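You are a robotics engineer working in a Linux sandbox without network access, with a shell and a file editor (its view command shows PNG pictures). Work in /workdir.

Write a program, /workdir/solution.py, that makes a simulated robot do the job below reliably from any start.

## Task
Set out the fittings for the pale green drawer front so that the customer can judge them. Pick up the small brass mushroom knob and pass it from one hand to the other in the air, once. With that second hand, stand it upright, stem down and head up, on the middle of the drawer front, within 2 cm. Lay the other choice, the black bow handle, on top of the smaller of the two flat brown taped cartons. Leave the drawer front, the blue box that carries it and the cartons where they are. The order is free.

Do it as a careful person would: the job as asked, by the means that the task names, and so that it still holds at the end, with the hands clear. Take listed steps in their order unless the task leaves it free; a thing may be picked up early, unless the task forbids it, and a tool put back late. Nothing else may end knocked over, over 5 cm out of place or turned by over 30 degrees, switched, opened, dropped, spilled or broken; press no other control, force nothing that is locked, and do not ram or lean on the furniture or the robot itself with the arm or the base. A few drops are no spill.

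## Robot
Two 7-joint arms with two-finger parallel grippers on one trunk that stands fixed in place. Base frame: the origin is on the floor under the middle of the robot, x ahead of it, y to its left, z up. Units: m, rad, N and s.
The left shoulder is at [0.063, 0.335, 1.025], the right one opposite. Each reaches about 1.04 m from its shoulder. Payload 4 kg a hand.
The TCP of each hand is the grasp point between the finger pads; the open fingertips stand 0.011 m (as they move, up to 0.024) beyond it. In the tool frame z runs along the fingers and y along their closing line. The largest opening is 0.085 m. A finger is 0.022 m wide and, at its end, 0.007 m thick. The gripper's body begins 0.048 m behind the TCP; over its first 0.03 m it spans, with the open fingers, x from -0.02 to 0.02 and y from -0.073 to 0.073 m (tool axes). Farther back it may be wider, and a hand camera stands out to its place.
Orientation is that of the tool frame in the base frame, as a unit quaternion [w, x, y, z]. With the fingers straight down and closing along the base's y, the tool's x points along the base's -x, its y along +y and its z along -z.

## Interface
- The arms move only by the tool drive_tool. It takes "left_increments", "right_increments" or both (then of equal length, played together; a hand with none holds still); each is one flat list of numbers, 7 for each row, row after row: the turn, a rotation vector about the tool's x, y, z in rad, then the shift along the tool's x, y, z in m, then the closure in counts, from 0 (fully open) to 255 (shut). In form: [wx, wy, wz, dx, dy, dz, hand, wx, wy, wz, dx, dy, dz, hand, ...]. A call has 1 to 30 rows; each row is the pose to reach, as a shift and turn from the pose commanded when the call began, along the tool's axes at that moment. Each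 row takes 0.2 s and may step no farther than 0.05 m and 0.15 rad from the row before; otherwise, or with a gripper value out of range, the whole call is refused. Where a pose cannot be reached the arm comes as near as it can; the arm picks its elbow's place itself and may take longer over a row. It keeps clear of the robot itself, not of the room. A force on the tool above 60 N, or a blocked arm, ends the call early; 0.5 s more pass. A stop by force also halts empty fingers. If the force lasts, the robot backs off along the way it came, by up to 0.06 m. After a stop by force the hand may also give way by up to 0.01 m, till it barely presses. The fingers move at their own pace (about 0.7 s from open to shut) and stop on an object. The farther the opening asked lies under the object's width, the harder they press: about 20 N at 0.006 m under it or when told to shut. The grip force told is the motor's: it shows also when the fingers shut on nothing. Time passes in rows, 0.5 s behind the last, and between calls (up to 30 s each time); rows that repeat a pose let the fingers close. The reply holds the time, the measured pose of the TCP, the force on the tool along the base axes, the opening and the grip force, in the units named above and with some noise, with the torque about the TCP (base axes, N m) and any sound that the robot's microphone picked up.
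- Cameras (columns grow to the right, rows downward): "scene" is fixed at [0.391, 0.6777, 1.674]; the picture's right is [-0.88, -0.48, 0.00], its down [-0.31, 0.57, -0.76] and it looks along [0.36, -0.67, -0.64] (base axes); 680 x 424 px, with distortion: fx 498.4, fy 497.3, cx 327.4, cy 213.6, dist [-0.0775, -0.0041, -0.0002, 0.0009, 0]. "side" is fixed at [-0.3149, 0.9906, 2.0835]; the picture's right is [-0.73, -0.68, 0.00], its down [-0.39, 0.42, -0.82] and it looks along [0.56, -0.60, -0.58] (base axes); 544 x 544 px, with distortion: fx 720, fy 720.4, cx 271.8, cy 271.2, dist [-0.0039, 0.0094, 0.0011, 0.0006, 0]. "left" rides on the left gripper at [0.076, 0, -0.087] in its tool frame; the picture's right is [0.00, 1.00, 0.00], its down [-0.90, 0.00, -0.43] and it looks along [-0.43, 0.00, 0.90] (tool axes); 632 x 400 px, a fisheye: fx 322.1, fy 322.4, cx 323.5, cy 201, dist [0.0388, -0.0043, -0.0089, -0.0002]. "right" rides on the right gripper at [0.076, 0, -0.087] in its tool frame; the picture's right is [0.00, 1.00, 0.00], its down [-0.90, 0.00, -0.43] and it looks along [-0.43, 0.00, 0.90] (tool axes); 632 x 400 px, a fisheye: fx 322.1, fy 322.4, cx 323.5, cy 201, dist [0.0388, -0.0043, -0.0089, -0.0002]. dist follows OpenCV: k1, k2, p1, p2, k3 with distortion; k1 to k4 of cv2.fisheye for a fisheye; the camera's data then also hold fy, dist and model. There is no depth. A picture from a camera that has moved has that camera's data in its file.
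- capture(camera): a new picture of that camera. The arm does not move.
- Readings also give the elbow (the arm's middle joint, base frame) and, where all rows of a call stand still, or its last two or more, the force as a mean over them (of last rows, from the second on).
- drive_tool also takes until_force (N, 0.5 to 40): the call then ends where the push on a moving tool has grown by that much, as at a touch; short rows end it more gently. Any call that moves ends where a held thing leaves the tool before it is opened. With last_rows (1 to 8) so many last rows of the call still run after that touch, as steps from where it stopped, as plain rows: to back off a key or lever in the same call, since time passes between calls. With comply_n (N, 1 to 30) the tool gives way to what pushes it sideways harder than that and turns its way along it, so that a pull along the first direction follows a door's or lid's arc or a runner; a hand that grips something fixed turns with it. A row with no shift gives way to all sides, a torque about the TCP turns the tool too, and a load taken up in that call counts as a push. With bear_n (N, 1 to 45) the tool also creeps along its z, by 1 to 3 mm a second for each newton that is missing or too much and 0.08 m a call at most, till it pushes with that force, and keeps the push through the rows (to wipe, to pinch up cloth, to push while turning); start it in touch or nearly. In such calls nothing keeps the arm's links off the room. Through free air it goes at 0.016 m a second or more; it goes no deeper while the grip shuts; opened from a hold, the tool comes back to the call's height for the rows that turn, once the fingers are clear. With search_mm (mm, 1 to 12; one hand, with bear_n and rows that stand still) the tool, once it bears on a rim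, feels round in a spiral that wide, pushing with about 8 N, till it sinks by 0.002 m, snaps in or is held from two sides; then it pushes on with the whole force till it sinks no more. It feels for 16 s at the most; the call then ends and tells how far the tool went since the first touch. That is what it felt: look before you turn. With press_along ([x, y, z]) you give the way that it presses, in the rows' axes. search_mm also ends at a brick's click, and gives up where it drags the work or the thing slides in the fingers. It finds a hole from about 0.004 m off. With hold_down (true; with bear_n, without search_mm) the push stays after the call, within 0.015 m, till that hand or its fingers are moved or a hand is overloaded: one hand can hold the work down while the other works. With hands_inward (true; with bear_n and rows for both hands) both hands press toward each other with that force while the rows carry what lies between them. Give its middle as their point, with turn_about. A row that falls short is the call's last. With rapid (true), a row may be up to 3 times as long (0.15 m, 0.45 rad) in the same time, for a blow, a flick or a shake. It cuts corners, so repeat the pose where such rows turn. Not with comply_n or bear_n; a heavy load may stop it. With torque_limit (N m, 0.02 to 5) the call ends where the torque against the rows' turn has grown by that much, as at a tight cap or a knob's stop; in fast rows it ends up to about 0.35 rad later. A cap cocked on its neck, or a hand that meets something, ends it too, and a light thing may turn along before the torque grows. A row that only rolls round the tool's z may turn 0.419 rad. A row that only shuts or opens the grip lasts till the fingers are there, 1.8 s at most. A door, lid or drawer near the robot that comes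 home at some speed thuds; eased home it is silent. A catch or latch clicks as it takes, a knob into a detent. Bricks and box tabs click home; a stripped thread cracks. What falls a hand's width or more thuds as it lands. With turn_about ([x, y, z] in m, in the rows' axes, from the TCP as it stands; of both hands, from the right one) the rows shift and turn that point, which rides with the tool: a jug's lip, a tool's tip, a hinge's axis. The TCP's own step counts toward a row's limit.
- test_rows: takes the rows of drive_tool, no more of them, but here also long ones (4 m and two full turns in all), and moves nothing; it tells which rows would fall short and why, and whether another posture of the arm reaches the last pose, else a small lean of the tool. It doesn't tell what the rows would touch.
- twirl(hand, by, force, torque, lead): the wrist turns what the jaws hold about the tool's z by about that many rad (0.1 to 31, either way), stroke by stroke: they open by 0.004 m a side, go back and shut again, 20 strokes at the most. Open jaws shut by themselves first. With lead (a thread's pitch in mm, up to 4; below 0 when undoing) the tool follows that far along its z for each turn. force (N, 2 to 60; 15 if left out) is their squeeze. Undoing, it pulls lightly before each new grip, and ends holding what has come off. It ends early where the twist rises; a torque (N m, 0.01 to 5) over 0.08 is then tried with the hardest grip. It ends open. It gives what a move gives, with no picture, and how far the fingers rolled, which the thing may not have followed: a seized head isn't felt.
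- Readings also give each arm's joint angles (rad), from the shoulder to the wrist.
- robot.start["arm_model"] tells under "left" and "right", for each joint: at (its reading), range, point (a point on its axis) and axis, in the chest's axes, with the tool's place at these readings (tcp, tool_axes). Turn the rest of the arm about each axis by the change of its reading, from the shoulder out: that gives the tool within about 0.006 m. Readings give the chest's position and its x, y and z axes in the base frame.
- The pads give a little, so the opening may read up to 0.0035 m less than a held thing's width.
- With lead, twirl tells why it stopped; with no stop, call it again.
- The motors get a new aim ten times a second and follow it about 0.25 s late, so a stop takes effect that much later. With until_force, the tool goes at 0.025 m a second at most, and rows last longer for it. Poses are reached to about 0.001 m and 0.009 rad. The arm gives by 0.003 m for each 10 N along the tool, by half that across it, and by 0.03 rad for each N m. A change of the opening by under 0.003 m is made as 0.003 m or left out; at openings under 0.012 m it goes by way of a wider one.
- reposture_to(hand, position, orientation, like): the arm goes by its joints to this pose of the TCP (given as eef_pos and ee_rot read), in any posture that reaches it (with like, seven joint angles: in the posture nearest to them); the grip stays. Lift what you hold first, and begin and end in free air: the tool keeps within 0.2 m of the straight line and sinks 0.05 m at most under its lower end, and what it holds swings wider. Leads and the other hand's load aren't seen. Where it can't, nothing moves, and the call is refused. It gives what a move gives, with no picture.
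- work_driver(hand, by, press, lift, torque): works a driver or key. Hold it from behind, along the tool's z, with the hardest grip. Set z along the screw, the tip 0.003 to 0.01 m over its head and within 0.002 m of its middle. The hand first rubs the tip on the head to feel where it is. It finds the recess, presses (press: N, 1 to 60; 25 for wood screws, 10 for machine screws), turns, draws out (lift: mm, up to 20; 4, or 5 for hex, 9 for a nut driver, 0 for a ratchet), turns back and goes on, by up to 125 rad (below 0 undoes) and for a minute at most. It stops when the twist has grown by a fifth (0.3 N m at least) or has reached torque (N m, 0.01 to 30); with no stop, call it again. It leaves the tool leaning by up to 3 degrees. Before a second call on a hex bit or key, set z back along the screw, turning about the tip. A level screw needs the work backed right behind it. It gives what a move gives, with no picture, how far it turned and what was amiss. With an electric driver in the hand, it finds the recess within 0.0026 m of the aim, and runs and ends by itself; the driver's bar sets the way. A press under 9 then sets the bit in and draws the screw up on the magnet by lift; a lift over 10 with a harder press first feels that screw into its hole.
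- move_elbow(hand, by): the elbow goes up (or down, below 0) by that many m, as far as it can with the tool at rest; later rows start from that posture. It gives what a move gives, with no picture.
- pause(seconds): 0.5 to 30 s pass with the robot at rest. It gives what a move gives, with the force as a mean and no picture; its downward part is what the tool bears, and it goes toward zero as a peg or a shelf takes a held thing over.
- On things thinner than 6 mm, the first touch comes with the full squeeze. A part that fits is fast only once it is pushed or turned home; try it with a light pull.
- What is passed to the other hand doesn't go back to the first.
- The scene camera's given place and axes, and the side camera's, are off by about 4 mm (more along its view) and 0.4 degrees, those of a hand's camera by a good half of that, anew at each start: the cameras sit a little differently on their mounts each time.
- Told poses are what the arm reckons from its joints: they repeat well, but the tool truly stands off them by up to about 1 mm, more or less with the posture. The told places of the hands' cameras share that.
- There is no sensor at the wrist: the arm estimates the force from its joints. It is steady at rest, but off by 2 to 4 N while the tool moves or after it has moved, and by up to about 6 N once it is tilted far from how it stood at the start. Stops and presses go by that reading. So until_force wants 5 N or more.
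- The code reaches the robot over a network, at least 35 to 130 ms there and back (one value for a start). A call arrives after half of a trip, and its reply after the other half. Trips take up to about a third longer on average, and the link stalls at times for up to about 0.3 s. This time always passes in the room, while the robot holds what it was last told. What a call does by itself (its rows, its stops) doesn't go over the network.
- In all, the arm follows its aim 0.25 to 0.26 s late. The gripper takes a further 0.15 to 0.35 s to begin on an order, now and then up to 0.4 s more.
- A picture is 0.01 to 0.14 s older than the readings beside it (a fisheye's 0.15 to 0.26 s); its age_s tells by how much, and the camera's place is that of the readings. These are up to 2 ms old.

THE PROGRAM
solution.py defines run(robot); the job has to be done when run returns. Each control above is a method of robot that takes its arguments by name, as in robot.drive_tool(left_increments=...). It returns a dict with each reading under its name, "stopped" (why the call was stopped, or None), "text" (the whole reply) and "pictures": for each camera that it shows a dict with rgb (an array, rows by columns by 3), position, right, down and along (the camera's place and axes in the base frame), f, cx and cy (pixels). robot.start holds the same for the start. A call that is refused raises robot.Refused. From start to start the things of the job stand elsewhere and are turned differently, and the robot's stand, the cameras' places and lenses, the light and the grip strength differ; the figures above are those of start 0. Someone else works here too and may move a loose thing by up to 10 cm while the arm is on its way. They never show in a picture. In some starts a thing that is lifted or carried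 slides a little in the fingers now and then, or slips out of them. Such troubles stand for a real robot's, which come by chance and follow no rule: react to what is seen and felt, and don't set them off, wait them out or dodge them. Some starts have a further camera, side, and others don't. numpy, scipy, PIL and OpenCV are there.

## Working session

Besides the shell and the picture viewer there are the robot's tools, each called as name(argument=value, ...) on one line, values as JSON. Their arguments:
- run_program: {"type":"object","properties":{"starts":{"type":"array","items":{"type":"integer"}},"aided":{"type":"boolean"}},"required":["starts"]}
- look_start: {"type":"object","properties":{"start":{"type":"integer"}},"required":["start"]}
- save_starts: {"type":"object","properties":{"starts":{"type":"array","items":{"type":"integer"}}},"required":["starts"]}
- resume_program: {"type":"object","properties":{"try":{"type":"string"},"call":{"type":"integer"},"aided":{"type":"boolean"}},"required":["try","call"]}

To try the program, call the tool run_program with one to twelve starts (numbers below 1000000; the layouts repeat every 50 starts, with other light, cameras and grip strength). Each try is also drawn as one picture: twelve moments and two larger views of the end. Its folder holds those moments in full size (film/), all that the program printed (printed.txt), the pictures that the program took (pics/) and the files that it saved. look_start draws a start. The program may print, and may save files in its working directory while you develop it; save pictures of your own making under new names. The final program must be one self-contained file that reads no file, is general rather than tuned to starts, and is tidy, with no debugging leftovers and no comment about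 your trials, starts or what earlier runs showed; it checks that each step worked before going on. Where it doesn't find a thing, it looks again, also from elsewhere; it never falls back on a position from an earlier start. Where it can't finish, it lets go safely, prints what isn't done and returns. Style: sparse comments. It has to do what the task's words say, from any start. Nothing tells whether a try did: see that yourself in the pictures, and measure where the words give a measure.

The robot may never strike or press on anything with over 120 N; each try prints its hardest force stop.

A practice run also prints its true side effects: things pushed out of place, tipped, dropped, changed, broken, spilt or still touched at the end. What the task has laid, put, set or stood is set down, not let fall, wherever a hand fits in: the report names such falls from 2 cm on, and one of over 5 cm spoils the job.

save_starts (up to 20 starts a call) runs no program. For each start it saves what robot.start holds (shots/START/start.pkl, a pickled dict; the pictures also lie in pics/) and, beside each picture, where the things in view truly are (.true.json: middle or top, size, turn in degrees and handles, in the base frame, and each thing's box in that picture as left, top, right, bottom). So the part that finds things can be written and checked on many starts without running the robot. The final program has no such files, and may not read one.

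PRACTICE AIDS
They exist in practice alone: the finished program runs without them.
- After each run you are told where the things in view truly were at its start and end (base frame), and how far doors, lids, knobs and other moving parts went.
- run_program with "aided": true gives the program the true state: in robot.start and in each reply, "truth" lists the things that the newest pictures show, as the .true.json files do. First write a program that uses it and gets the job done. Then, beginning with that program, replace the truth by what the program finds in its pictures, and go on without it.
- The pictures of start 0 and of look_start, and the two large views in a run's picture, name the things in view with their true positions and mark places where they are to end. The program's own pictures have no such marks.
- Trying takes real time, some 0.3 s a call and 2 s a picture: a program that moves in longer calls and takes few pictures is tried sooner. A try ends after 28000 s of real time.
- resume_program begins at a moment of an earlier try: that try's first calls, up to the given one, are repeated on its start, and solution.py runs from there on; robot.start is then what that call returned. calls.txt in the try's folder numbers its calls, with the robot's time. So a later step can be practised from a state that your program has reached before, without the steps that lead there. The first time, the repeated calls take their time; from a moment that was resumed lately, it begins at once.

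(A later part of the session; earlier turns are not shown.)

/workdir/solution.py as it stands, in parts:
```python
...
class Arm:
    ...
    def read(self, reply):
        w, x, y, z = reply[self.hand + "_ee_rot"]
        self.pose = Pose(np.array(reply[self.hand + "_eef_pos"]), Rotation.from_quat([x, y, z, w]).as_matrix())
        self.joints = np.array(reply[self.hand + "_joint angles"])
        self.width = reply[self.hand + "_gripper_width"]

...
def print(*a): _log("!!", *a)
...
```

```bash
cd /workdir; ls; ls work; cat work/build.sh; wc -l work/src/*.py solution.py; diff -r work/src work/src_v025 | head -300
```

```text
pics
runs
shots
solution.py
src
start0
work
brief.sh
build.sh
clear.py
clear2.py
crops.py
crops2.py
ctl.py
d29.py
data.py
devlog.py
dig.sh
drop_handle.py
drop_knob.py
e30.py
e31.py
e32.py
e33.py
e34.py
e40.py
e41.py
e42.py
e43.py
e44.py
e45.py
e46.py
e47.py
e48.py
e49.py
e50.py
e51.py
e52.py
ed.py
ends.py
explib.py
geo.py
h.txt
h12.py
hand.py
hand2.py
hand3.py
k.txt
kin.py
m1.png
m2.png
mont.py
o1.txt
o2.txt
offline.py
pad.py
padfit.py
padview.py
probe.py
roomov.py
show.sh
solution_v024.py
src_ctx2
src_ctx3
src_ctx4
src_ctx6
src_v016
src_v018
src_v023
src_v025
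src_v027
summ.py
t1.py
t10.py
t11.py
t12.py
t13.py
t14.py
t15.py
t16.py
t17.py
t18.py
t19.py
t2.py
t20.py
t21.py
t22.py
t23.py
t3.py
t30.py
t31.py
t32.py
t33.py
t34.py
t35.py
t36.py
t37.py
t38.py
t4.py
t40.py
t41.py
t42.py
t43.py
t47.py
t48.py
t49.py
t5.py
t50.py
t6.py
t7.py
t8.py
t9.py
table.py
tri.py
truth_eyes.py
vis.py
#!/bin/bash
cd /workdir
case $1 in
 truth) cat src/a_geometry.py src/c_plans.py src/d_arms.py src/e_job.py work/truth_eyes.py work/devlog.py > solution.py;;
 dev) cat src/a_geometry.py src/b_vision.py src/c_plans.py src/d_arms.py src/e_job.py $2 work/devlog.py > solution.py;;
 *) cat src/a_geometry.py src/b_vision.py src/c_plans.py src/d_arms.py src/e_job.py > solution.py;;
esac
python3 -c "import ast;ast.parse(open('solution.py').read())" && wc -l solution.py
 1948 solution.py
 1948 totalwc: 'work/src/*.py': No such file or directory
diff: work/src: No such file or directory
```

```bash
cd /workdir; diff -r work/src_v025 src | head -300; wc -l src/*.py
```

```text
diff -r work/src_v025/a_geometry.py src/a_geometry.py
208a209,212
> def lying_axis(angle):
>     return level(angle) * np.cos(LYING_SLOPE) + UP * np.sin(LYING_SLOPE)
> 
> 
diff -r work/src_v025/b_vision.py src/b_vision.py
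332c332
<     lying = [level(a) * np.cos(LYING_SLOPE) + UP * np.sin(LYING_SLOPE) for a in np.radians(np.arange(0, 360, 45))]
---
>     lying = map(lying_axis, np.radians(np.arange(0, 360, 45)))
diff -r work/src_v025/c_plans.py src/c_plans.py
89c89
< def knob_grips(chain, knob, dips=np.radians(np.r_[20:70:5, 70:121:10])):
---
> def knob_grips(chain, knob, fineness):
91a92
>     dips = np.radians(np.r_[20:70:5 / fineness, 70:121:10])
95c96
<                  for skew in np.radians(np.arange(0, 360, 10)) for dip in dips]
---
>                  for skew in np.radians(np.arange(0, 360, 10 / fineness)) for dip in dips]
98c99
<                  for swing in np.radians(np.arange(-90, 91, 6)) for dip in dips
---
>                  for swing in np.radians(np.arange(-90, 91, 6 / fineness)) for dip in dips
154,157c155,158
<     options = [(cost + wish(knob_in_tool(knob, pose)), pose) for cost, pose in knob_grips(chain, knob)]
<     options = [(cost + 2 * (jaws < KNOB_JAWS), pose, jaws)
<                for cost, pose in options for jaws in (KNOB_JAWS, TIGHT_JAWS)]
<     for least in (LEAST_GAP, -0.008):
---
>     for fineness, least in ((1, LEAST_GAP), (2, -0.008)):
>         grips = [(cost + wish(knob_in_tool(knob, pose)), pose) for cost, pose in knob_grips(chain, knob, fineness)]
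>         options = [(cost + 2 * (jaws < KNOB_JAWS), pose, jaws)
>                    for cost, pose in grips for jaws in (KNOB_JAWS, TIGHT_JAWS)]
189a191,199
> def can_be_raised(room, chain, knob):
>     """Whether a knob that is laid down like this can be gripped so as to stand it upright."""
>     axis = lying_axis(heading(knob.axis))
>     knob = Knob(np.r_[knob.head[:2], room.height_under(knob.head) + rest_height(axis)], axis)
>     grips = [(cost, pose) for cost, pose in knob_grips(chain, knob, 1)
>              if cost < 6 and resting_dips(pose.R.T @ axis).get("upright", 0) > 0.34]
>     return best_plan(room, chain, grips, lambda pose: approach_penalty(room, chain, pose, (KNOB_JAWS,), 0.005))
> 
> 
210c220,221
<                 if pose := plan_standing(room, chain, held, point, ways[name], degrees(0, 4, 8)):
---
>                 pose = plan_standing(room, chain, held, point, ways[name], degrees(0, 4, 8))
>                 if pose and (name != "lying" or dip < 1 or can_be_raised(room, chain, knob_in_room(held, pose))):
diff -r work/src_v025/e_job.py src/e_job.py
170a171
>                 arm.withdraw(0.07)
217a219,223
>     def give_up_grip(self, arm, reason):
>         pose = arm.goal
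>         self.let_go()
>         raise Setback(reason, pose)
> 
261,263c267,269
<             return False
<         self.let_go()
<         raise Setback("no place for the handle is within reach")
---
>         else:
>             self.give_up_grip(arm, "no place for the handle is within reach")
>         return False
288,289c294
<             self.let_go()
<             raise Setback("no place for the knob is within reach")
---
>             self.give_up_grip(arm, "no place for the knob is within reach")
  450 src/a_geometry.py
  433 src/b_vision.py
  361 src/c_plans.py
  256 src/d_arms.py
  388 src/e_job.py
 1888 total
```

```bash
cd /workdir/work; (OMP_NUM_THREADS=1 LYING=1 AREA=left,ledge,ledge,front timeout 550 python3 kin.py giver 0 70 > /tmp/k1.txt 2>&1 &) ; OMP_NUM_THREADS=1 LYING=1 AREA=ledge,front,front,right timeout 550 python3 kin.py taker 100 140 > /tmp/k2.txt 2>&1; tail -15 /tmp/k1.txt; tail -15 /tmp/k2.txt
```

```text
7 L7 OK   ledge [-0.148  0.081 -0.132] ly24 P picks 4 slips 0 calls 62 gap 5.6 arm 112  t12 []
8 L8 OK   left [-0.026  0.21  -0.077] ly67 P picks 4 slips 0 calls 61 gap 5.4 arm 110  t9 []
9 L9 OK   ledge [-0.111  0.361 -0.132] ly-84 P picks 3 slips 0 calls 45 gap 6.8 arm 110  t7 []
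10 L10 OK   front [ 0.071 -0.047  0.015] ly-125 P picks 2 slips 0 calls 34 gap 6.0 arm 109  t4 []
11 L11 OK   front [-0.105  0.037  0.015] ly5 P picks 4 slips 0 calls 63 gap 5.6 arm 114  t9 []
12 L12 OK   ledge [-0.148  0.067 -0.132] ly-14 P picks 4 slips 0 calls 62 gap 5.5 arm 117  t10 []
13 L13 OK   ledge [-0.115  0.359 -0.132] ly108 P picks 2 slips 0 calls 32 gap 6.1 arm 109  t4 []
14 L14 OK   front [ 0.002 -0.035  0.015] ly-143 P picks 2 slips 0 calls 35 gap 6.1 arm 112  t4 []
15 L15 OK   ledge [-0.15   0.128 -0.132] ly-77 P picks 4 slips 0 calls 63 gap 4.5 arm 109  t17 []
16 L16 OK   left [ 0.083  0.291 -0.077] ly74 P picks 4 slips 0 calls 56 gap 4.5 arm 109  t9 []
17 L17 OK   ledge [-0.163  0.145 -0.284] ly133 P picks 3 slips 0 calls 45 gap 5.4 arm 101  t6 []
18 L18 OK   ledge [-0.129  0.166 -0.132] ly-51 P picks 4 slips 0 calls 58 gap 5.6 arm 133  t14 []
19 L19 OK   ledge [-0.136  0.186 -0.132] ly152 P picks 2 slips 0 calls 32 gap 6.1 arm 109  t4 []
20 L20 OK   ledge [-0.144 -0.104 -0.132] ly53 P picks 4 slips 0 calls 58 gap 5.8 arm 112  t9 []
21 L21 OK   front [-0.145 -0.031  0.015] ly119 P picks 2 slips 0 calls 35 gap 6.1 arm 109  t9 []
125 L25 OK   ledge [-0.147 -0.149 -0.132] ly120 P picks 1 slips 0 calls 21 gap 4.5 arm 93  t3 []
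126 L26 OK   front [-0.061 -0.05   0.015] ly-11 P picks 2 slips 0 calls 34 gap 5.4 arm 116  t4 []
127 L27 OK   front [ 0.088 -0.024  0.015] ly-36 P picks 2 slips 0 calls 38 gap 5.4 arm 112  t5 []
128 L28 OK   front [-0.138  0.064  0.015] ly17 P picks 2 slips 0 calls 34 gap 5.3 arm 112  t4 []
129 L29 FAIL right [ 0.088 -0.123 -0.077] ly-23 P picks 0 slips 0 calls 25 gap 37.1 arm 116  t13 ['the knob is out of reach']
130 L30 OK   ledge [-0.154  0.347 -0.132] ly-9 P picks 2 slips 0 calls 35 gap 5.9 arm 112  t4 []
131 L31 OK   right [ 0.026 -0.238 -0.077] ly175 P picks 2 slips 0 calls 33 gap 6.1 arm 112  t4 []
132 L32 FAIL ledge [-0.152  0.363 -0.132] ly-135 P picks 0 slips 0 calls 25 gap 60.0 arm 229  t13 ['the knob is out of reach']
133 L33 OK   front [-0.114  0.02   0.015] ly110 P picks 2 slips 0 calls 33 gap 5.7 arm 141  t4 []
134 L34 OK   front [-0.032  0.056  0.015] ly36 P picks 2 slips 0 calls 33 gap 5.5 arm 146  t4 []
135 L35 OK   right [-0.047 -0.145 -0.077] ly95 P picks 2 slips 0 calls 33 gap 5.7 arm 112  t4 []
136 L36 OK   right [ 0.005 -0.15  -0.077] ly99 P picks 2 slips 0 calls 33 gap 7.2 arm 112  t4 []
137 L37 OK   right [-0.084 -0.25  -0.077] ly166 P picks 1 slips 0 calls 25 gap 6.1 arm 132  t3 []
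138 L38 OK   ledge [-0.112  0.242 -0.132] ly-46 P picks 2 slips 0 calls 34 gap 6.0 arm 150  t4 []
139 L39 OK   front [-0.109 -0.048  0.015] ly-150 P picks 2 slips 0 calls 37 gap 6.1 arm 75  t5 []
```

```bash
sleep 420; grep -c " OK " /tmp/k1.txt /tmp/k2.txt; grep FAIL /tmp/k1.txt /tmp/k2.txt; wc -l /tmp/k1.txt; pgrep -fa kin.py
```

```text
/tmp/k1.txt:63
/tmp/k2.txt:35
/tmp/k2.txt:101 L1 FAIL front [0.089 0.024 0.015] ly144 P picks 0 slips 0 calls 25 gap 59.1 arm 116  t16 ['the knob is out of reach']
/tmp/k2.txt:104 L4 FAIL front [0.087 0.008 0.015] ly-107 P picks 0 slips 0 calls 25 gap 60.0 arm 143  t14 ['the knob is out of reach']
/tmp/k2.txt:111 L11 FAIL front [0.103 0.002 0.015] ly-19 P picks 0 slips 0 calls 25 gap 51.3 arm 109  t14 ['the knob is out of reach']
/tmp/k2.txt:129 L29 FAIL right [ 0.088 -0.123 -0.077] ly-23 P picks 0 slips 0 calls 25 gap 37.1 arm 116  t13 ['the knob is out of reach']
/tmp/k2.txt:132 L32 FAIL ledge [-0.152  0.363 -0.132] ly-135 P picks 0 slips 0 calls 25 gap 60.0 arm 229  t13 ['the knob is out of reach']
63 /tmp/k1.txt
```

```bash
cd /workdir; cat src/e_job.py
```

```text
# The job

SPOTTERS = {"knob": spot_knob, "handle": spot_handle}
OUTLINES = {"knob": knob_points, "handle": handle_points}


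class Job:
    def __init__(self, robot):
        self.robot = robot
        self.arms = left, right = [Arm(robot, hand) for hand in HANDS]
        left.other, right.other = right, left
        self.eyes = Eyes(robot.start, self.arms)
        self.room, self.last_seen, self.lifted, self.placed = None, {}, set(), set()
        self.swings = cycle(degrees(0, 0, 30, -30, 0, 50, -50))
        self.carried, self.held, self.doubted, self.dead_ends = None, None, False, 0
        self.giver, self.passed, self.close_up = None, False, None

    # Looking and moving

    def look(self, arm):
        return self.eyes.hand_view(self.robot.capture(camera=arm.hand)["pictures"][arm.hand], arm)

    def views_in_place(self):
        yield from map(self.look, self.arms)
        for camera in self.eyes.fixed:
            yield View(self.robot.capture(camera=camera)["pictures"][camera])

    def look_at(self, target, **wishes):
        """A close view of a point, by the hand that has the better place for it; None if neither has one."""
        plans = []
        for arm in self.arms:
            if not arm.holds() and (plan := plan_view(self.room, arm.chain, target, **wishes)):
                far = 4 * np.linalg.norm(target - arm.chain.shoulder) + 2 * np.linalg.norm(target - arm.pose.p)
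                plans.append((plan[0] + far, plan[1], arm))
        if not plans:
            return None
        _, pose, arm = min(plans, key=lambda plan: plan[0])
        if arm.width < 0.03:
            arm.jaws(KNOB_JAWS)
        self.go(arm, pose)
        return self.look(arm)

    def go(self, arm, pose, make_way=True):
        """Travels to a pose; an idle other arm makes way."""
        room = self.room
        if not make_way and arm.travel(room, pose):
            return
        if not arm.other.holds():
            arm.other.rest(room)
        if arm.travel(room, pose) or not arm.holds() and arm.rest(room) and arm.travel(room, pose):
            return
        self.dead_ends += arm.holds()
        if self.dead_ends < 3:
            raise Setback(f"{arm.hand} hand: no free way", pose)
        self.let_go()
        arm.rest(room)
        self.dead_ends, room.failed = 0, []
        raise Setback(f"{arm.hand} hand: no free way with this grip")

    def by_distance(self, point):
        return sorted(self.arms, key=lambda arm: np.linalg.norm(point - arm.chain.shoulder))

    def survey(self):
        """Finds the drawer front and the cartons."""
        for yaw in degrees(0, -22, 22):
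            for arm in sorted(self.arms, key=lambda arm: -yaw * arm.chain.shoulder[1]):
                arm.unwind(arm.rest_pose(yaw))
            if front := find_front(self.views_in_place()):
                break
        else:
            raise Setback("the drawer front was not found")
        self.room = Room(front)
        for swing in degrees(0, 30, -30):
            view = self.look_at(front.at(-0.03, 0.02), swing=swing, distance=0.34)
            if view and (room := measured_room(view, front)):
                self.room = room
                if knob := spot_knob(view, room):
                    self.note("knob", knob)
                return True
        raise Setback("the cartons were not found")

    def measure_front(self, view):
        is_close = np.linalg.norm(view.eye - self.room.front.top) < 0.42
        if is_close and (front := measured(view, self.room.front, "green")):
            self.room.set_front(front)

    def examine(self, name, place, swing, hint=None):
        """A close view of a place and what it shows of a thing; a fallen handle is seen from two sides."""
        room, spot = self.room, SPOTTERS[name]
        view = self.look_at(place, swing=swing)
        if view is None:
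            return None, hint
        self.measure_front(view)
        if name == "handle" and name in self.lifted - self.placed:
            return view, spot(view, room, second=self.look_at(place, swing=swing + (0.7 if swing <= 0 else -0.7)))
        return view, spot(view, room) or hint and spot(view, room, hint)

    def sightings(self, name):
        """Looks where a thing was last, then from where the cameras are, then everywhere it may have gone."""
        room, last = self.room, self.last_seen.get(name)
        if last is not None:
            yield self.examine(name, last, next(self.swings))
        for view in self.views_in_place():
            yield None, SPOTTERS[name](view, room)
        places = [top.at(u * top.size[0], v * top.size[1]) + 0.01 * UP for top, us, vs in (
            (room.front, [0], [0]), (room.small, [0, 0.35], [-0.28, 0.28]), (room.large, [-0.4], [-0.25, 0.25]),
            (room.counter, [-0.25, 0.2], [-0.2, 0.3]), (room.oven, [-0.28], [-0.25, 0.25])) for u in us for v in vs]
        first = last if last is not None else (room.small if name == "knob" else room.counter).top
        for place in sorted(places, key=lambda place: np.linalg.norm(place - first)):
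            yield self.examine(name, place, next(self.swings))

    def share_in_sight(self, view, name, thing):
        return view.sees(OUTLINES[name](thing), self.room.blocks()).mean()

    def search(self, name):
        """Finds a thing; one that is seen from afar or only in part gets a closer look."""
        room = self.room
        room.loose.pop(name, None)
        for view, thing in (sighting for _ in range(3) for sighting in self.sightings(name)):
            is_close = thing and view and np.linalg.norm(thing[0] - view.eye) < 0.35
            if thing and not (is_close and self.share_in_sight(view, name, thing) > 0.7):
                room.loose[name] = footprint(thing)
                _, thing = self.examine(name, thing[0] - 0.005 * UP, 0, thing)
                del room.loose[name]
            if thing:
                self.note(name, thing)
                return thing
        raise Lost(f"the {name} was not found")

    def note(self, name, thing):
        self.last_seen[name] = thing[0]
        self.room.loose[name] = footprint(thing)

    def note_release(self):
        """Keeps in mind where the load lands that leaves the hand here."""
        if self.carried:
            (name, arm), self.carried = self.carried, None
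            point = arm.pose.p + 0.012 * arm.pose.R[:, 2]
            self.last_seen[name] = np.r_[point[:2], max(self.room.height_under(point), OVEN_TOP) + 0.012]

    # Picking up and setting down

    def pick(self, arm, name, thing, pose, jaws, widths):
        """Brings the fingers round a thing, looking on the way, and grips it; gives the thing as last seen."""
        self.note(name, thing)
        arm.jaws(jaws)
        near = arm.chain.within_reach(backed(pose, 0.07))
        self.go(arm, near)
        if arm.is_wound_up() and arm.rest(self.room):
            self.go(arm, near)
        self.placed.discard(name)
        for back in (0.03, 0.0, None):
            view = self.look(arm)
            seen = SPOTTERS[name](view, self.room, thing)
            if seen is None and self.share_in_sight(view, name, thing) > 0.5 and (back == 0.03 or not self.doubted):
                self.doubted = back != 0.03
                raise Setback(f"the {name} is not where it was")
            seen = seen or thing
            shift, twist = displacement(thing, seen)
            self.note(name, seen)
            if np.linalg.norm(shift) > (0.015 if back == 0.03 else 0.007) or abs(twist) > 0.2:
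                self.close_up = seen if name == "knob" and back == 0.03 else None
                raise Setback(f"the {name} has moved")
            spin = turn(UP, twist)
            pose, thing = Pose(seen[0] + spin @ (pose.p - thing[0]), spin @ pose.R), seen
            if back:
                arm.line(backed(pose, back), 0.01)
            elif (back == 0 or np.linalg.norm(shift) > 0.001) and not arm.reach(pose, 12):
                arm.withdraw(0.07)
                raise Setback(f"the fingers met something on the way to the {name}", pose)
        self.doubted = False
        if not arm.grip(*widths):
            arm.jaws(jaws)
            raise Setback(f"the grip on the {name} failed", pose)
        del self.room.loose[name]
        self.carried = name, arm
        self.lifted.add(name)
        return thing

    def carry(self, arm, pose, make_way=True):
        """Lifts a load that is still down, and takes it to a pose."""
        if make_way:
            arm.other.rest(self.room)
        if self.room.distance(arm.goal.p + arm.load @ arm.goal.R.T) < 0.008:
            arm.line(plan_lift(self.room, arm.goal, arm.span(), arm.load), 0.005)
        self.go(arm, arm.chain.within_reach(pose), make_way=False)
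        if not arm.holds():
            raise Setback("the load has slipped out")

    def lower(self, arm, pose, slack, jaws):
        """Lowers the load till the top bears it, lets go and draws back."""
        for force in (6, 9):
            if arm.touch(shifted(pose, -slack * UP), force, 0.0025) < slack + 0.004 or not arm.holds():
                break
        self.note_release()
        arm.jaws(jaws)
        arm.withdraw(0.07, rise=0.004)

    def back_off(self):
        """After a setback, empty hands leave what they are close to."""
        if not any(arm.holds() for arm in self.arms):
            self.note_release()
        for arm in self.arms:
            if self.room and not arm.holds() and self.room.gap(arm.goal, arm.span()) < 0.03:
                if self.room.gap(arm.chain.within_reach(backed(arm.goal, 0.05)), arm.span()) > 0.008:
                    arm.withdraw(0.05)

    def let_go(self):
        """Sets down whatever is still held, as far down as the hand is free to go."""
        for arm in self.arms:
            if arm.holds():
                pose, least = arm.goal, min(0.003, self.room.gap(arm.goal, arm.span(), arm.load) - 0.001)
                while pose.p[2] > OVEN_TOP and self.room.gap(shifted(pose, -0.002 * UP), arm.span(), arm.load) > least:
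                    pose = shifted(pose, -0.002 * UP)
                self.lower(arm, pose, 0, KNOB_JAWS)

    def give_up_grip(self, arm, reason):
        pose = arm.goal
        self.let_go()
        raise Setback(reason, pose)

    def persist(self, step, tries):
        """Repeats a step till it finds its work done."""
        for _ in range(tries):
            try:
                if step():
                    return True
            except (Setback, self.robot.Refused) as setback:
                print("Setback:", setback)
                if pose := getattr(setback, "pose", None):
                    self.room.failed.append(pose)
                self.back_off()
            except Lost as loss:
                print("Setback:", loss)
                break
        self.let_go()
        return False

    # The handle

    def handle_step(self):
        arm = next((arm for arm in self.arms if arm.holds()), None)
        if arm is None:
            handle = self.search("handle")
            points = handle_points(handle)
            laid = abs(points[:, 2].min() - SMALL_TOP) < 0.006 and self.room.small.inset(points).min() > 0
            if laid and "handle" in self.placed:
                return True
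            del self.room.loose["handle"]
            for arm in self.by_distance(handle.bar):
                if plan := plan_handle_pick(self.room, arm.chain, handle):
                    break
            else:
                self.note("handle", handle)
                if laid:
                    return True
                raise Setback("the handle is out of reach")
            handle = self.pick(arm, "handle", handle, *plan[1:], (0.005, 0.016))
            self.held = handle_in_tool(handle, arm.pose)
            arm.load = handle_points(self.held)
        if plan := plan_laying(self.room, arm.chain, self.held):
            self.carry(arm, shifted(plan[1], 0.018 * UP))
            self.lower(arm, plan[1], 0.002, LAYING_JAWS)
            self.placed.add("handle")
        else:
            self.give_up_grip(arm, "no place for the handle is within reach")
        return False

    # The knob

    def knob_stands(self, knob):
        offset = self.room.front.local(knob.head)
        return knob.axis[2] > 0.95 and abs(offset[2] - KNOB_HEIGHT) < 0.008 and np.linalg.norm(offset[:2]) < 0.0175

    def knob_step(self):
        arm = self.giver and (self.giver.other if self.passed else self.giver)
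        if arm is None or not arm.holds():
            knob, self.close_up = self.close_up or self.search("knob"), None
            if self.passed and "knob" in self.placed and self.knob_stands(knob):
                return True
            arm = self.pick_knob(knob)
        by_rim, stops = self.check_hold(arm), TAKER_STOPS if self.passed else GIVER_STOPS
        if by_rim and not self.passed and can_pass(self.held):
            self.pass_knob()
        elif by_rim and self.passed and (pose := plan_on_front(self.room, arm.chain, self.held)):
            self.set_down(arm, pose)
        elif pose := plan_put_down(self.room, arm.chain, self.held, arm.pose.p, stops):
            self.set_down(arm, pose)
            if self.held.axis @ pose.R[2] < 0.9:
                self.room.failed.append(pose)
        else:
            self.give_up_grip(arm, "no place for the knob is within reach")
        return False

    def pick_knob(self, knob):
        room, passed_hold = self.room, Knob(PASS_HOLD, held_axis(PASS_DIP))
        del room.loose["knob"]
        if self.passed:
            arms = [self.giver.other]
        else:
            arms = [self.giver, self.giver.other] if self.giver else self.by_distance(knob.head)
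            arms = [arm for arm in arms if plan_on_front(room, arm.other.chain, passed_hold)] or arms
        for arm in arms:
            if plan := plan_knob_pick(room, arm.chain, knob, taker_wish if self.passed else giver_wish):
                break
        else:
            self.note("knob", knob)
            raise Setback("the knob is out of reach")
        if not self.passed:
            self.giver = arm
        _, pose, jaws = plan
        knob = self.pick(arm, "knob", knob, pose, jaws, (max(0.02, rim_width(knob_in_tool(knob, pose)) - 0.004), 0.036))
        self.held = knob_in_tool(knob, arm.pose)
        return arm

    def has_rim(self, arm):
        return rim_width(self.held) - 0.0025 < arm.width < KNOB_WIDTH + 0.0025 and abs(self.held.axis[1]) < 0.5

    def check_hold(self, arm):
        """Measures how the knob sits in the fingers; tells whether they have it across the rim."""
        if not arm.holds():
            raise Setback("the knob has slipped out")
        if by_rim := self.has_rim(arm):
            self.held = spot_held_knob(self.look(arm), self.room, self.held) or self.held
        arm.load = knob_points(self.held)
        return by_rim

    def set_down(self, arm, pose):
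        """Sets the knob down, unless it has shifted in the fingers so far that it needs a new plan."""
        planned, was_by_rim = self.held, self.has_rim(arm)
        self.carry(arm, shifted(pose, 0.018 * UP), make_way=False)
        by_rim = self.check_hold(arm)
        slide = pose.R @ (self.held.head - planned.head)
        if by_rim != was_by_rim or np.linalg.norm(slide[:2]) > 0.004 or planned.axis @ self.held.axis < 0.98:
            return
        self.lower(arm, shifted(pose, -slide), 0.003 if by_rim else 0.012, KNOB_JAWS)
        self.placed.add("knob")

    def pass_knob(self):
        giver, taker, room = self.giver, self.giver.other, self.room
        plan = plan_pass(room, giver.chain, taker.chain, UP * np.sign(self.held.axis[2]))
        if plan is None:
            raise Setback("the hands can't meet")
        pose, side = plan
        taker.jaws(PASS_JAWS)
        ready = backed(taker_pose(pose, self.held, side), 0.09)
        if is_ready := taker.travel(room, ready):
            self.measure_front(self.look(taker))
        self.carry(giver, pose, make_way=not is_ready)
        self.go(taker, ready)
        taker.line(backed(taker_pose(giver.pose, self.held, side), 0.04), 0.012)
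        try:
            if not (self.check_hold(giver) and can_pass(self.held)):
                raise Setback("the knob has shifted in the fingers")
            meeting = taker_pose(giver.pose, self.held, side)
            taker.line(backed(meeting, 0.03), 0.006)
            if not (taker.reach(meeting, 8) and giver.holds() and taker.grip(0.028, 0.034)):
                raise Setback("the second hand did not get hold of the knob")
        except Setback:
            taker.jaws(PASS_JAWS)
            taker.withdraw(0.07)
            raise
        self.held = knob_in_tool(knob_in_room(self.held, giver.pose), taker.pose)
        giver.jaws(0.04)
        self.passed, self.carried = taker.holds(), ("knob", taker)
        giver.withdraw(0.07)
        if not taker.holds():
            raise Setback("the knob has slipped out")

    def clear_hands(self):
        return all([arm.rest(self.room) for arm in self.arms])


def run(robot):
    job = Job(robot)
    if not job.persist(job.survey, 2):
        print("Not done: the drawer front and its cartons were not found, so nothing was moved.")
        return
    steps = {"the handle does not lie on the small carton": (job.handle_step, 12),
             "the knob was not passed and stood on the drawer front": (job.knob_step, 25)}
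    undone = [lack for lack, step in steps.items() if not job.persist(*step)]
    # What was done is looked at once more, and mended if it no longer holds.
    undone += [lack for lack, step in steps.items() if lack not in undone and not job.persist(*step)]
    if not job.persist(job.clear_hands, 3):
        undone.append("the hands are not clear")
    print("Not done: " + "; ".join(undone) + "." if undone else "Done.")
```

```bash
cd /workdir; work/build.sh final; awk 'length>120' solution.py | wc -l; python3 -m pyflakes solution.py 2>&1 | head; python3 - <<'E'
import ast,re
src=open('solution.py').read()
t=ast.parse(src)
names=[]
for n in ast.walk(t):
    if isinstance(n,(ast.FunctionDef,ast.ClassDef)): names.append(n.name)
for n in t.body:
    if isinstance(n,ast.Assign):
        for x in ast.walk(n.targets[0]):
            if isinstance(x,ast.Name): names.append(x.id)
for n in set(names):
    if len(re.findall(r'\b'+n+r'\b',src))<2: print('unused',n)
E
grep -n "open(\|truth\|imwrite\|pickle\|start [0-9]\|trial\|\brun \b" solution.py | head; cp solution.py work/solution_v028.py
```

```text
1888 solution.py
0
python3.13: No module named pyflakes
unused run
```

run_program(starts=[250,251,252,253,254,262,266,270,274,282,283,284])

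```text
start 250: the program ran to its end; ended at 215 s after 103 calls; force stops 0; side effects: none; picture: runs/028_start250/film.png
truly, at the start (base frame, m): brass knob middle [0.975, 0.231, 0.988], turned -159.0 degrees; drawer front middle [0.87, 0.08, 1.058], turned 0.0 degrees; bow handle middle [0.521, -0.641, 0.876], turned 137.0 degrees; runner kit carton middle [0.908, 0.097, 0.947], turned -90.0 degrees
truly, at the end (base frame, m): brass knob middle [0.861, 0.079, 1.08], turned 171.0 degrees; drawer front middle [0.87, 0.08, 1.058], turned 0.0 degrees; bow handle middle [0.9, -0.121, 0.981], turned -165.0 degrees; runner kit carton middle [0.908, 0.097, 0.947], turned -90.0 degrees
truly, parts that move: lunch box lid turns from 0 (shut) to 105 (open) degrees: -0 at the start, -0 to -0 on the way, -0 at the end; oven mode dial turns from 0 (shut) to 120 (open) degrees: 0 at the start, 0 to 0 on the way, 0 at the end; oven temperature dial turns from 0 (shut) to 270 (open) degrees: 0 at the start, 0 to 0 on the way, 0 at the end; hood filter flap turns from 0 (shut) to 70 (open) degrees: 0 at the start, 0 to 0 on the way, 0 at the end
Done.

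start 251: the program ran to its end; ended at 260 s after 155 calls; force stops 0; side effects: none; picture: runs/028_start251/film.png
truly, at the start (base frame, m): brass knob middle [0.808, 0.469, 0.988], turned -35.0 degrees; drawer front middle [0.77, 0.28, 1.058], turned 0.0 degrees; bow handle middle [0.749, -0.508, 0.876], turned -175.0 degrees; runner kit carton middle [0.808, 0.297, 0.947], turned -90.0 degrees
truly, at the end (base frame, m): brass knob middle [0.764, 0.275, 1.08], turned -84.0 degrees; drawer front middle [0.77, 0.28, 1.058], turned 0.0 degrees; bow handle middle [0.81, 0.096, 0.981], turned -169.0 degrees; runner kit carton middle [0.808, 0.297, 0.947], turned -90.0 degrees; lunch box lid middle [0.787, 0.28, 1.042], turned to -0.0 degrees (shut 0.0, open 105.0)
truly, parts that move: lunch box lid turns from 0 (shut) to 105 (open) degrees: -0 at the start, -0 to -0 on the way, -0 at the end; hood filter flap turns from 0 (shut) to 70 (open) degrees: 0 at the start, 0 to 0 on the way, 0 at the end
Setback: right hand: stopped in row 3 (right hand): the held thing left the tool; the commanded pose is now the measured one
Setback: right hand: stopped in row 7 (right hand): the held thing left the tool; the commanded pose is now the measured one
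Setback: right hand: stopped in row 5 (right hand): the held thing left the tool; the commanded pose is now the measured one
Done.

start 252: the program ran to its end; ended at 207 s after 106 calls; force stops 0; side effects: none; picture: runs/028_start252/film.png
truly, at the start (base frame, m): brass knob middle [0.884, 0.346, 0.988], turned -161.0 degrees; drawer front middle [0.82, 0.13, 1.058], turned 0.0 degrees; bow handle middle [0.497, -0.231, 0.876], turned -50.0 degrees; runner kit carton middle [0.858, 0.147, 0.947], turned -90.0 degrees
truly, at the end (base frame, m): brass knob middle [0.814, 0.126, 1.08], turned 161.0 degrees; drawer front middle [0.821, 0.129, 1.058], turned 0.0 degrees; bow handle middle [0.855, -0.062, 0.981], turned 8.0 degrees; runner kit carton middle [0.858, 0.147, 0.947], turned -90.0 degrees
truly, parts that move: lunch box lid turns from 0 (shut) to 105 (open) degrees: -0 at the start, -0 to -0 on the way, -0 at the end; oven temperature dial turns from 0 (shut) to 270 (open) degrees: 0 at the start, 0 to 0 on the way, 0 at the end; oven mode dial turns from 0 (shut) to 120 (open) degrees: 0 at the start, 0 to 0 on the way, 0 at the end
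Setback: the handle is not where it was
Done.

start 253: the program ran to its end; ended at 250 s after 138 calls; force stops 0; side effects: none; picture: runs/028_start253/film.png
truly, at the start (base frame, m): brass knob middle [0.892, 0.28, 0.988], turned 12.0 degrees; drawer front middle [0.82, 0.13, 1.058], turned 0.0 degrees; bow handle middle [0.765, -0.482, 0.876], turned 148.0 degrees; runner kit carton middle [0.858, 0.147, 0.947], turned -90.0 degrees
truly, at the end (base frame, m): brass knob middle [0.812, 0.127, 1.08], turned 13.0 degrees; drawer front middle [0.82, 0.13, 1.058], turned 0.0 degrees; bow handle middle [0.868, -0.054, 0.981], turned -160.0 degrees; runner kit carton middle [0.858, 0.147, 0.947], turned -90.0 degrees
truly, parts that move: lunch box lid turns from 0 (shut) to 105 (open) degrees: -0 at the start, -0 to -0 on the way, -0 at the end; oven mode dial turns from 0 (shut) to 120 (open) degrees: 0 at the start, 0 to 0 on the way, 0 at the end; oven temperature dial turns from 0 (shut) to 270 (open) degrees: 0 at the start, 0 to 0 on the way, 0 at the end
Setback: right hand: stopped in row 7 (right hand): the held thing left the tool; the commanded pose is now the measured one
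Setback: right hand: stopped in row 4 (right hand): the held thing left the tool; the commanded pose is now the measured one
Setback: the handle is not where it was
Done.

start 254: the program ran to its end; ended at 188 s after 96 calls; force stops 0; side effects: none; picture: runs/028_start254/film.png
truly, at the start (base frame, m): brass knob middle [0.902, 0.366, 0.988], turned 143.0 degrees; drawer front middle [0.87, 0.18, 1.058], turned 0.0 degrees; bow handle middle [0.646, -0.671, 0.876], turned 147.0 degrees; runner kit carton middle [0.908, 0.197, 0.947], turned -90.0 degrees
truly, at the end (base frame, m): brass knob middle [0.864, 0.174, 1.08], turned 111.0 degrees; drawer front middle [0.87, 0.18, 1.058], turned 0.0 degrees; bow handle middle [0.901, -0.007, 0.981], turned -158.0 degrees; runner kit carton middle [0.908, 0.197, 0.947], turned -90.0 degrees
truly, parts that move: lunch box lid turns from 0 (shut) to 105 (open) degrees: -0 at the start, -0 to -0 on the way, -0 at the end; oven mode dial turns from 0 (shut) to 120 (open) degrees: 0 at the start, 0 to 0 on the way, 0 at the end; oven temperature dial turns from 0 (shut) to 270 (open) degrees: 0 at the start, 0 to 0 on the way, 0 at the end; hood filter flap turns from 0 (shut) to 70 (open) degrees: 0 at the start, 0 to 0 on the way, 0 at the end
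Done.

start 262: the program ran to its end; ended at 327 s after 184 calls; force stops 0; side effects: none; picture: runs/028_start262/film.png
truly, at the start (base frame, m): brass knob middle [0.875, 0.509, 0.988], turned -160.0 degrees; drawer front middle [0.77, 0.28, 1.058], turned 0.0 degrees; bow handle middle [0.817, -0.353, 0.876], turned 95.0 degrees; runner kit carton middle [0.808, 0.297, 0.947], turned -90.0 degrees
truly, at the end (base frame, m): brass knob middle [0.763, 0.276, 1.08], turned 142.0 degrees; drawer front middle [0.771, 0.279, 1.058], turned 0.0 degrees; bow handle middle [0.813, 0.097, 0.981], turned -170.0 degrees; runner kit carton middle [0.808, 0.297, 0.947], turned -90.0 degrees; lunch box lid middle [0.787, 0.28, 1.042], turned to -0.0 degrees (shut 0.0, open 105.0)
truly, parts that move: lunch box lid turns from 0 (shut) to 105 (open) degrees: -0 at the start, -0 to -0 on the way, -0 at the end; oven mode dial turns from 0 (shut) to 120 (open) degrees: 0 at the start, 0 to 0 on the way, 0 at the end; hood filter flap turns from 0 (shut) to 70 (open) degrees: 0 at the start, 0 to 0 on the way, 0 at the end
Setback: right hand: stopped in row 10 (right hand): the held thing left the tool; the commanded pose is now the measured one
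Setback: right hand: stopped in row 5 (right hand): the held thing left the tool; the commanded pose is now the measured one
Setback: right hand: stopped in row 11 (right hand): the held thing left the tool; the commanded pose is now the measured one
Setback: right hand: stopped in row 4 (right hand): the held thing left the tool; the commanded pose is now the measured one
Setback: left hand: stopped in row 5 (left hand): the held thing left the tool; the commanded pose is now the measured one
Done.

start 266: the program ran to its end; ended at 190 s after 101 calls; force stops 0; side effects: none; picture: runs/028_start266/film.png
truly, at the start (base frame, m): brass knob middle [0.856, 0.488, 0.988], turned -25.0 degrees; drawer front middle [0.77, 0.28, 1.058], turned 0.0 degrees; bow handle middle [0.511, -0.58, 0.876], turned 165.0 degrees; runner kit carton middle [0.808, 0.297, 0.947], turned -90.0 degrees
truly, at the end (base frame, m): brass knob middle [0.761, 0.276, 1.08], turned -60.0 degrees; drawer front middle [0.77, 0.28, 1.058], turned 0.0 degrees; bow handle middle [0.798, 0.082, 0.981], turned -160.0 degrees; runner kit carton middle [0.808, 0.297, 0.947], turned -90.0 degrees; lunch box lid middle [0.787, 0.28, 1.042], turned to -0.0 degrees (shut 0.0, open 105.0)
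truly, parts that move: lunch box lid turns from 0 (shut) to 105 (open) degrees: -0 at the start, -0 to -0 on the way, -0 at the end; hood filter flap turns from 0 (shut) to 70 (open) degrees: 0 at the start, 0 to 0 on the way, 0 at the end
Done.

start 270: the program ran to its end; ended at 215 s after 112 calls; force stops 0; side effects: none; picture: runs/028_start270/film.png
truly, at the start (base frame, m): brass knob middle [0.93, 0.357, 0.988], turned 110.0 degrees; drawer front middle [0.82, 0.18, 1.058], turned 0.0 degrees; bow handle middle [0.489, -0.602, 0.876], turned 68.0 degrees; runner kit carton middle [0.858, 0.197, 0.947], turned -90.0 degrees
truly, at the end (base frame, m): brass knob middle [0.813, 0.177, 1.08], turned 80.0 degrees; drawer front middle [0.82, 0.18, 1.058], turned 0.0 degrees; bow handle middle [0.848, -0.021, 0.981], turned -168.0 degrees; runner kit carton middle [0.858, 0.197, 0.947], turned -89.0 degrees
truly, parts that move: lunch box lid turns from 0 (shut) to 105 (open) degrees: -0 at the start, -0 to -0 on the way, -0 at the end; oven mode dial turns from 0 (shut) to 120 (open) degrees: 0 at the start, 0 to 0 on the way, 0 at the end
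Setback: right hand: stopped in row 5 (right hand): the held thing left the tool; the commanded pose is now the measured one
Done.

start 274: the program ran to its end; ended at 401 s after 103 calls; force stops 0; side effects: front knob was dragged, not carried; picture: runs/028_start274/film.png
truly, at the start (base frame, m): brass knob middle [0.97, 0.113, 0.988], turned -69.0 degrees; drawer front middle [0.82, 0.03, 1.058], turned 0.0 degrees; bow handle middle [0.658, -0.624, 0.876], turned 99.0 degrees; runner kit carton middle [0.858, 0.047, 0.947], turned -90.0 degrees
truly, at the end (base frame, m): brass knob middle [0.955, 0.056, 0.988], turned -65.0 degrees; drawer front middle [0.818, 0.029, 1.058], turned 1.0 degrees; bow handle middle [0.864, -0.153, 0.981], turned -167.0 degrees; runner kit carton middle [0.858, 0.047, 0.947], turned -89.0 degrees
truly, parts that move: lunch box lid turns from 0 (shut) to 105 (open) degrees: -0 at the start, -0 to -0 on the way, -0 at the end
Setback: the knob is not where it was
Setback: the knob is out of reach
Setback: the knob is out of reach
Setback: the knob is out of reach
Setback: the knob is out of reach
Setback: the knob is out of reach
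Setback: the knob is out of reach
Setback: the knob is out of reach
Setback: the knob is out of reach
Setback: the knob is out of reach
Setback: the knob is out of reach
Setback: the knob is out of reach
Setback: the knob is out of reach
Setback: the knob is out of reach
Setback: the knob is out of reach
Setback: the knob is out of reach
Setback: the knob is out of reach
Setback: the knob is out of reach
Setback: the knob is out of reach
Setback: the knob is out of reach
Setback: the knob is out of reach
Setback: the knob is out of reach
Setback: the knob is out of reach
Setback: the knob is out of reach
Setback: the knob is out of reach
Not done: the knob was not passed and stood on the drawer front.

start 282: the program ran to its end; ended at 216 s after 105 calls; force stops 0; side effects: none; picture: runs/028_start282/film.png
truly, at the start (base frame, m): brass knob middle [0.957, 0.301, 0.988], turned -53.0 degrees; drawer front middle [0.82, 0.18, 1.058], turned 0.0 degrees; bow handle middle [0.513, -0.492, 0.876], turned -138.0 degrees; runner kit carton middle [0.858, 0.197, 0.947], turned -90.0 degrees
truly, at the end (base frame, m): brass knob middle [0.813, 0.176, 1.08], turned -4.0 degrees; drawer front middle [0.82, 0.18, 1.058], turned 0.0 degrees; bow handle middle [0.834, -0.02, 0.981], turned -157.0 degrees; runner kit carton middle [0.858, 0.197, 0.947], turned -89.0 degrees
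truly, parts that move: lunch box lid turns from 0 (shut) to 105 (open) degrees: -0 at the start, -0 to -0 on the way, -0 at the end; oven mode dial turns from 0 (shut) to 120 (open) degrees: 0 at the start, 0 to 0 on the way, 0 at the end; oven temperature dial turns from 0 (shut) to 270 (open) degrees: 0 at the start, 0 to 0 on the way, 0 at the end
Setback: the handle is not where it was
Done.

start 283: the program ran to its end; ended at 192 s after 95 calls; force stops 0; side effects: none; picture: runs/028_start283/film.png
truly, at the start (base frame, m): brass knob middle [0.883, 0.383, 0.988], turned -2.0 degrees; drawer front middle [0.82, 0.18, 1.058], turned 0.0 degrees; bow handle middle [0.568, -0.31, 0.876], turned -55.0 degrees; runner kit carton middle [0.858, 0.197, 0.947], turned -90.0 degrees
truly, at the end (base frame, m): brass knob middle [0.814, 0.177, 1.08], turned -41.0 degrees; drawer front middle [0.82, 0.18, 1.058], turned 0.0 degrees; bow handle middle [0.838, -0.013, 0.981], turned 22.0 degrees; runner kit carton middle [0.858, 0.197, 0.947], turned -90.0 degrees
truly, parts that move: lunch box lid turns from 0 (shut) to 105 (open) degrees: -0 at the start, -0 to -0 on the way, -0 at the end; oven mode dial turns from 0 (shut) to 120 (open) degrees: 0 at the start, 0 to 0 on the way, 0 at the end
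Done.

start 284: the program ran to its end; ended at 253 s after 133 calls; force stops 0; side effects: none; picture: runs/028_start284/film.png
truly, at the start (base frame, m): brass knob middle [0.807, 0.364, 0.988], turned -52.0 degrees; drawer front middle [0.87, 0.13, 1.058], turned 0.0 degrees; bow handle middle [0.744, -0.378, 0.876], turned 103.0 degrees; runner kit carton middle [0.908, 0.147, 0.947], turned -90.0 degrees
truly, at the end (base frame, m): brass knob middle [0.862, 0.126, 1.08], turned -101.0 degrees; drawer front middle [0.87, 0.13, 1.058], turned 0.0 degrees; bow handle middle [0.909, -0.046, 0.981], turned -171.0 degrees; runner kit carton middle [0.908, 0.147, 0.947], turned -90.0 degrees
truly, parts that move: lunch box lid turns from 0 (shut) to 105 (open) degrees: -0 at the start, -0 to -0 on the way, -0 at the end; oven mode dial turns from 0 (shut) to 120 (open) degrees: 0 at the start, 0 to 0 on the way, 0 at the end; hood filter flap turns from 0 (shut) to 70 (open) degrees: 0 at the start, 0 to 0 on the way, 0 at the end
Setback: right hand: stopped in row 5 (right hand): the held thing left the tool; the commanded pose is now the measured one
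Setback: right hand: stopped in row 9 (right hand): the held thing left the tool; the commanded pose is now the measured one
Done.
```

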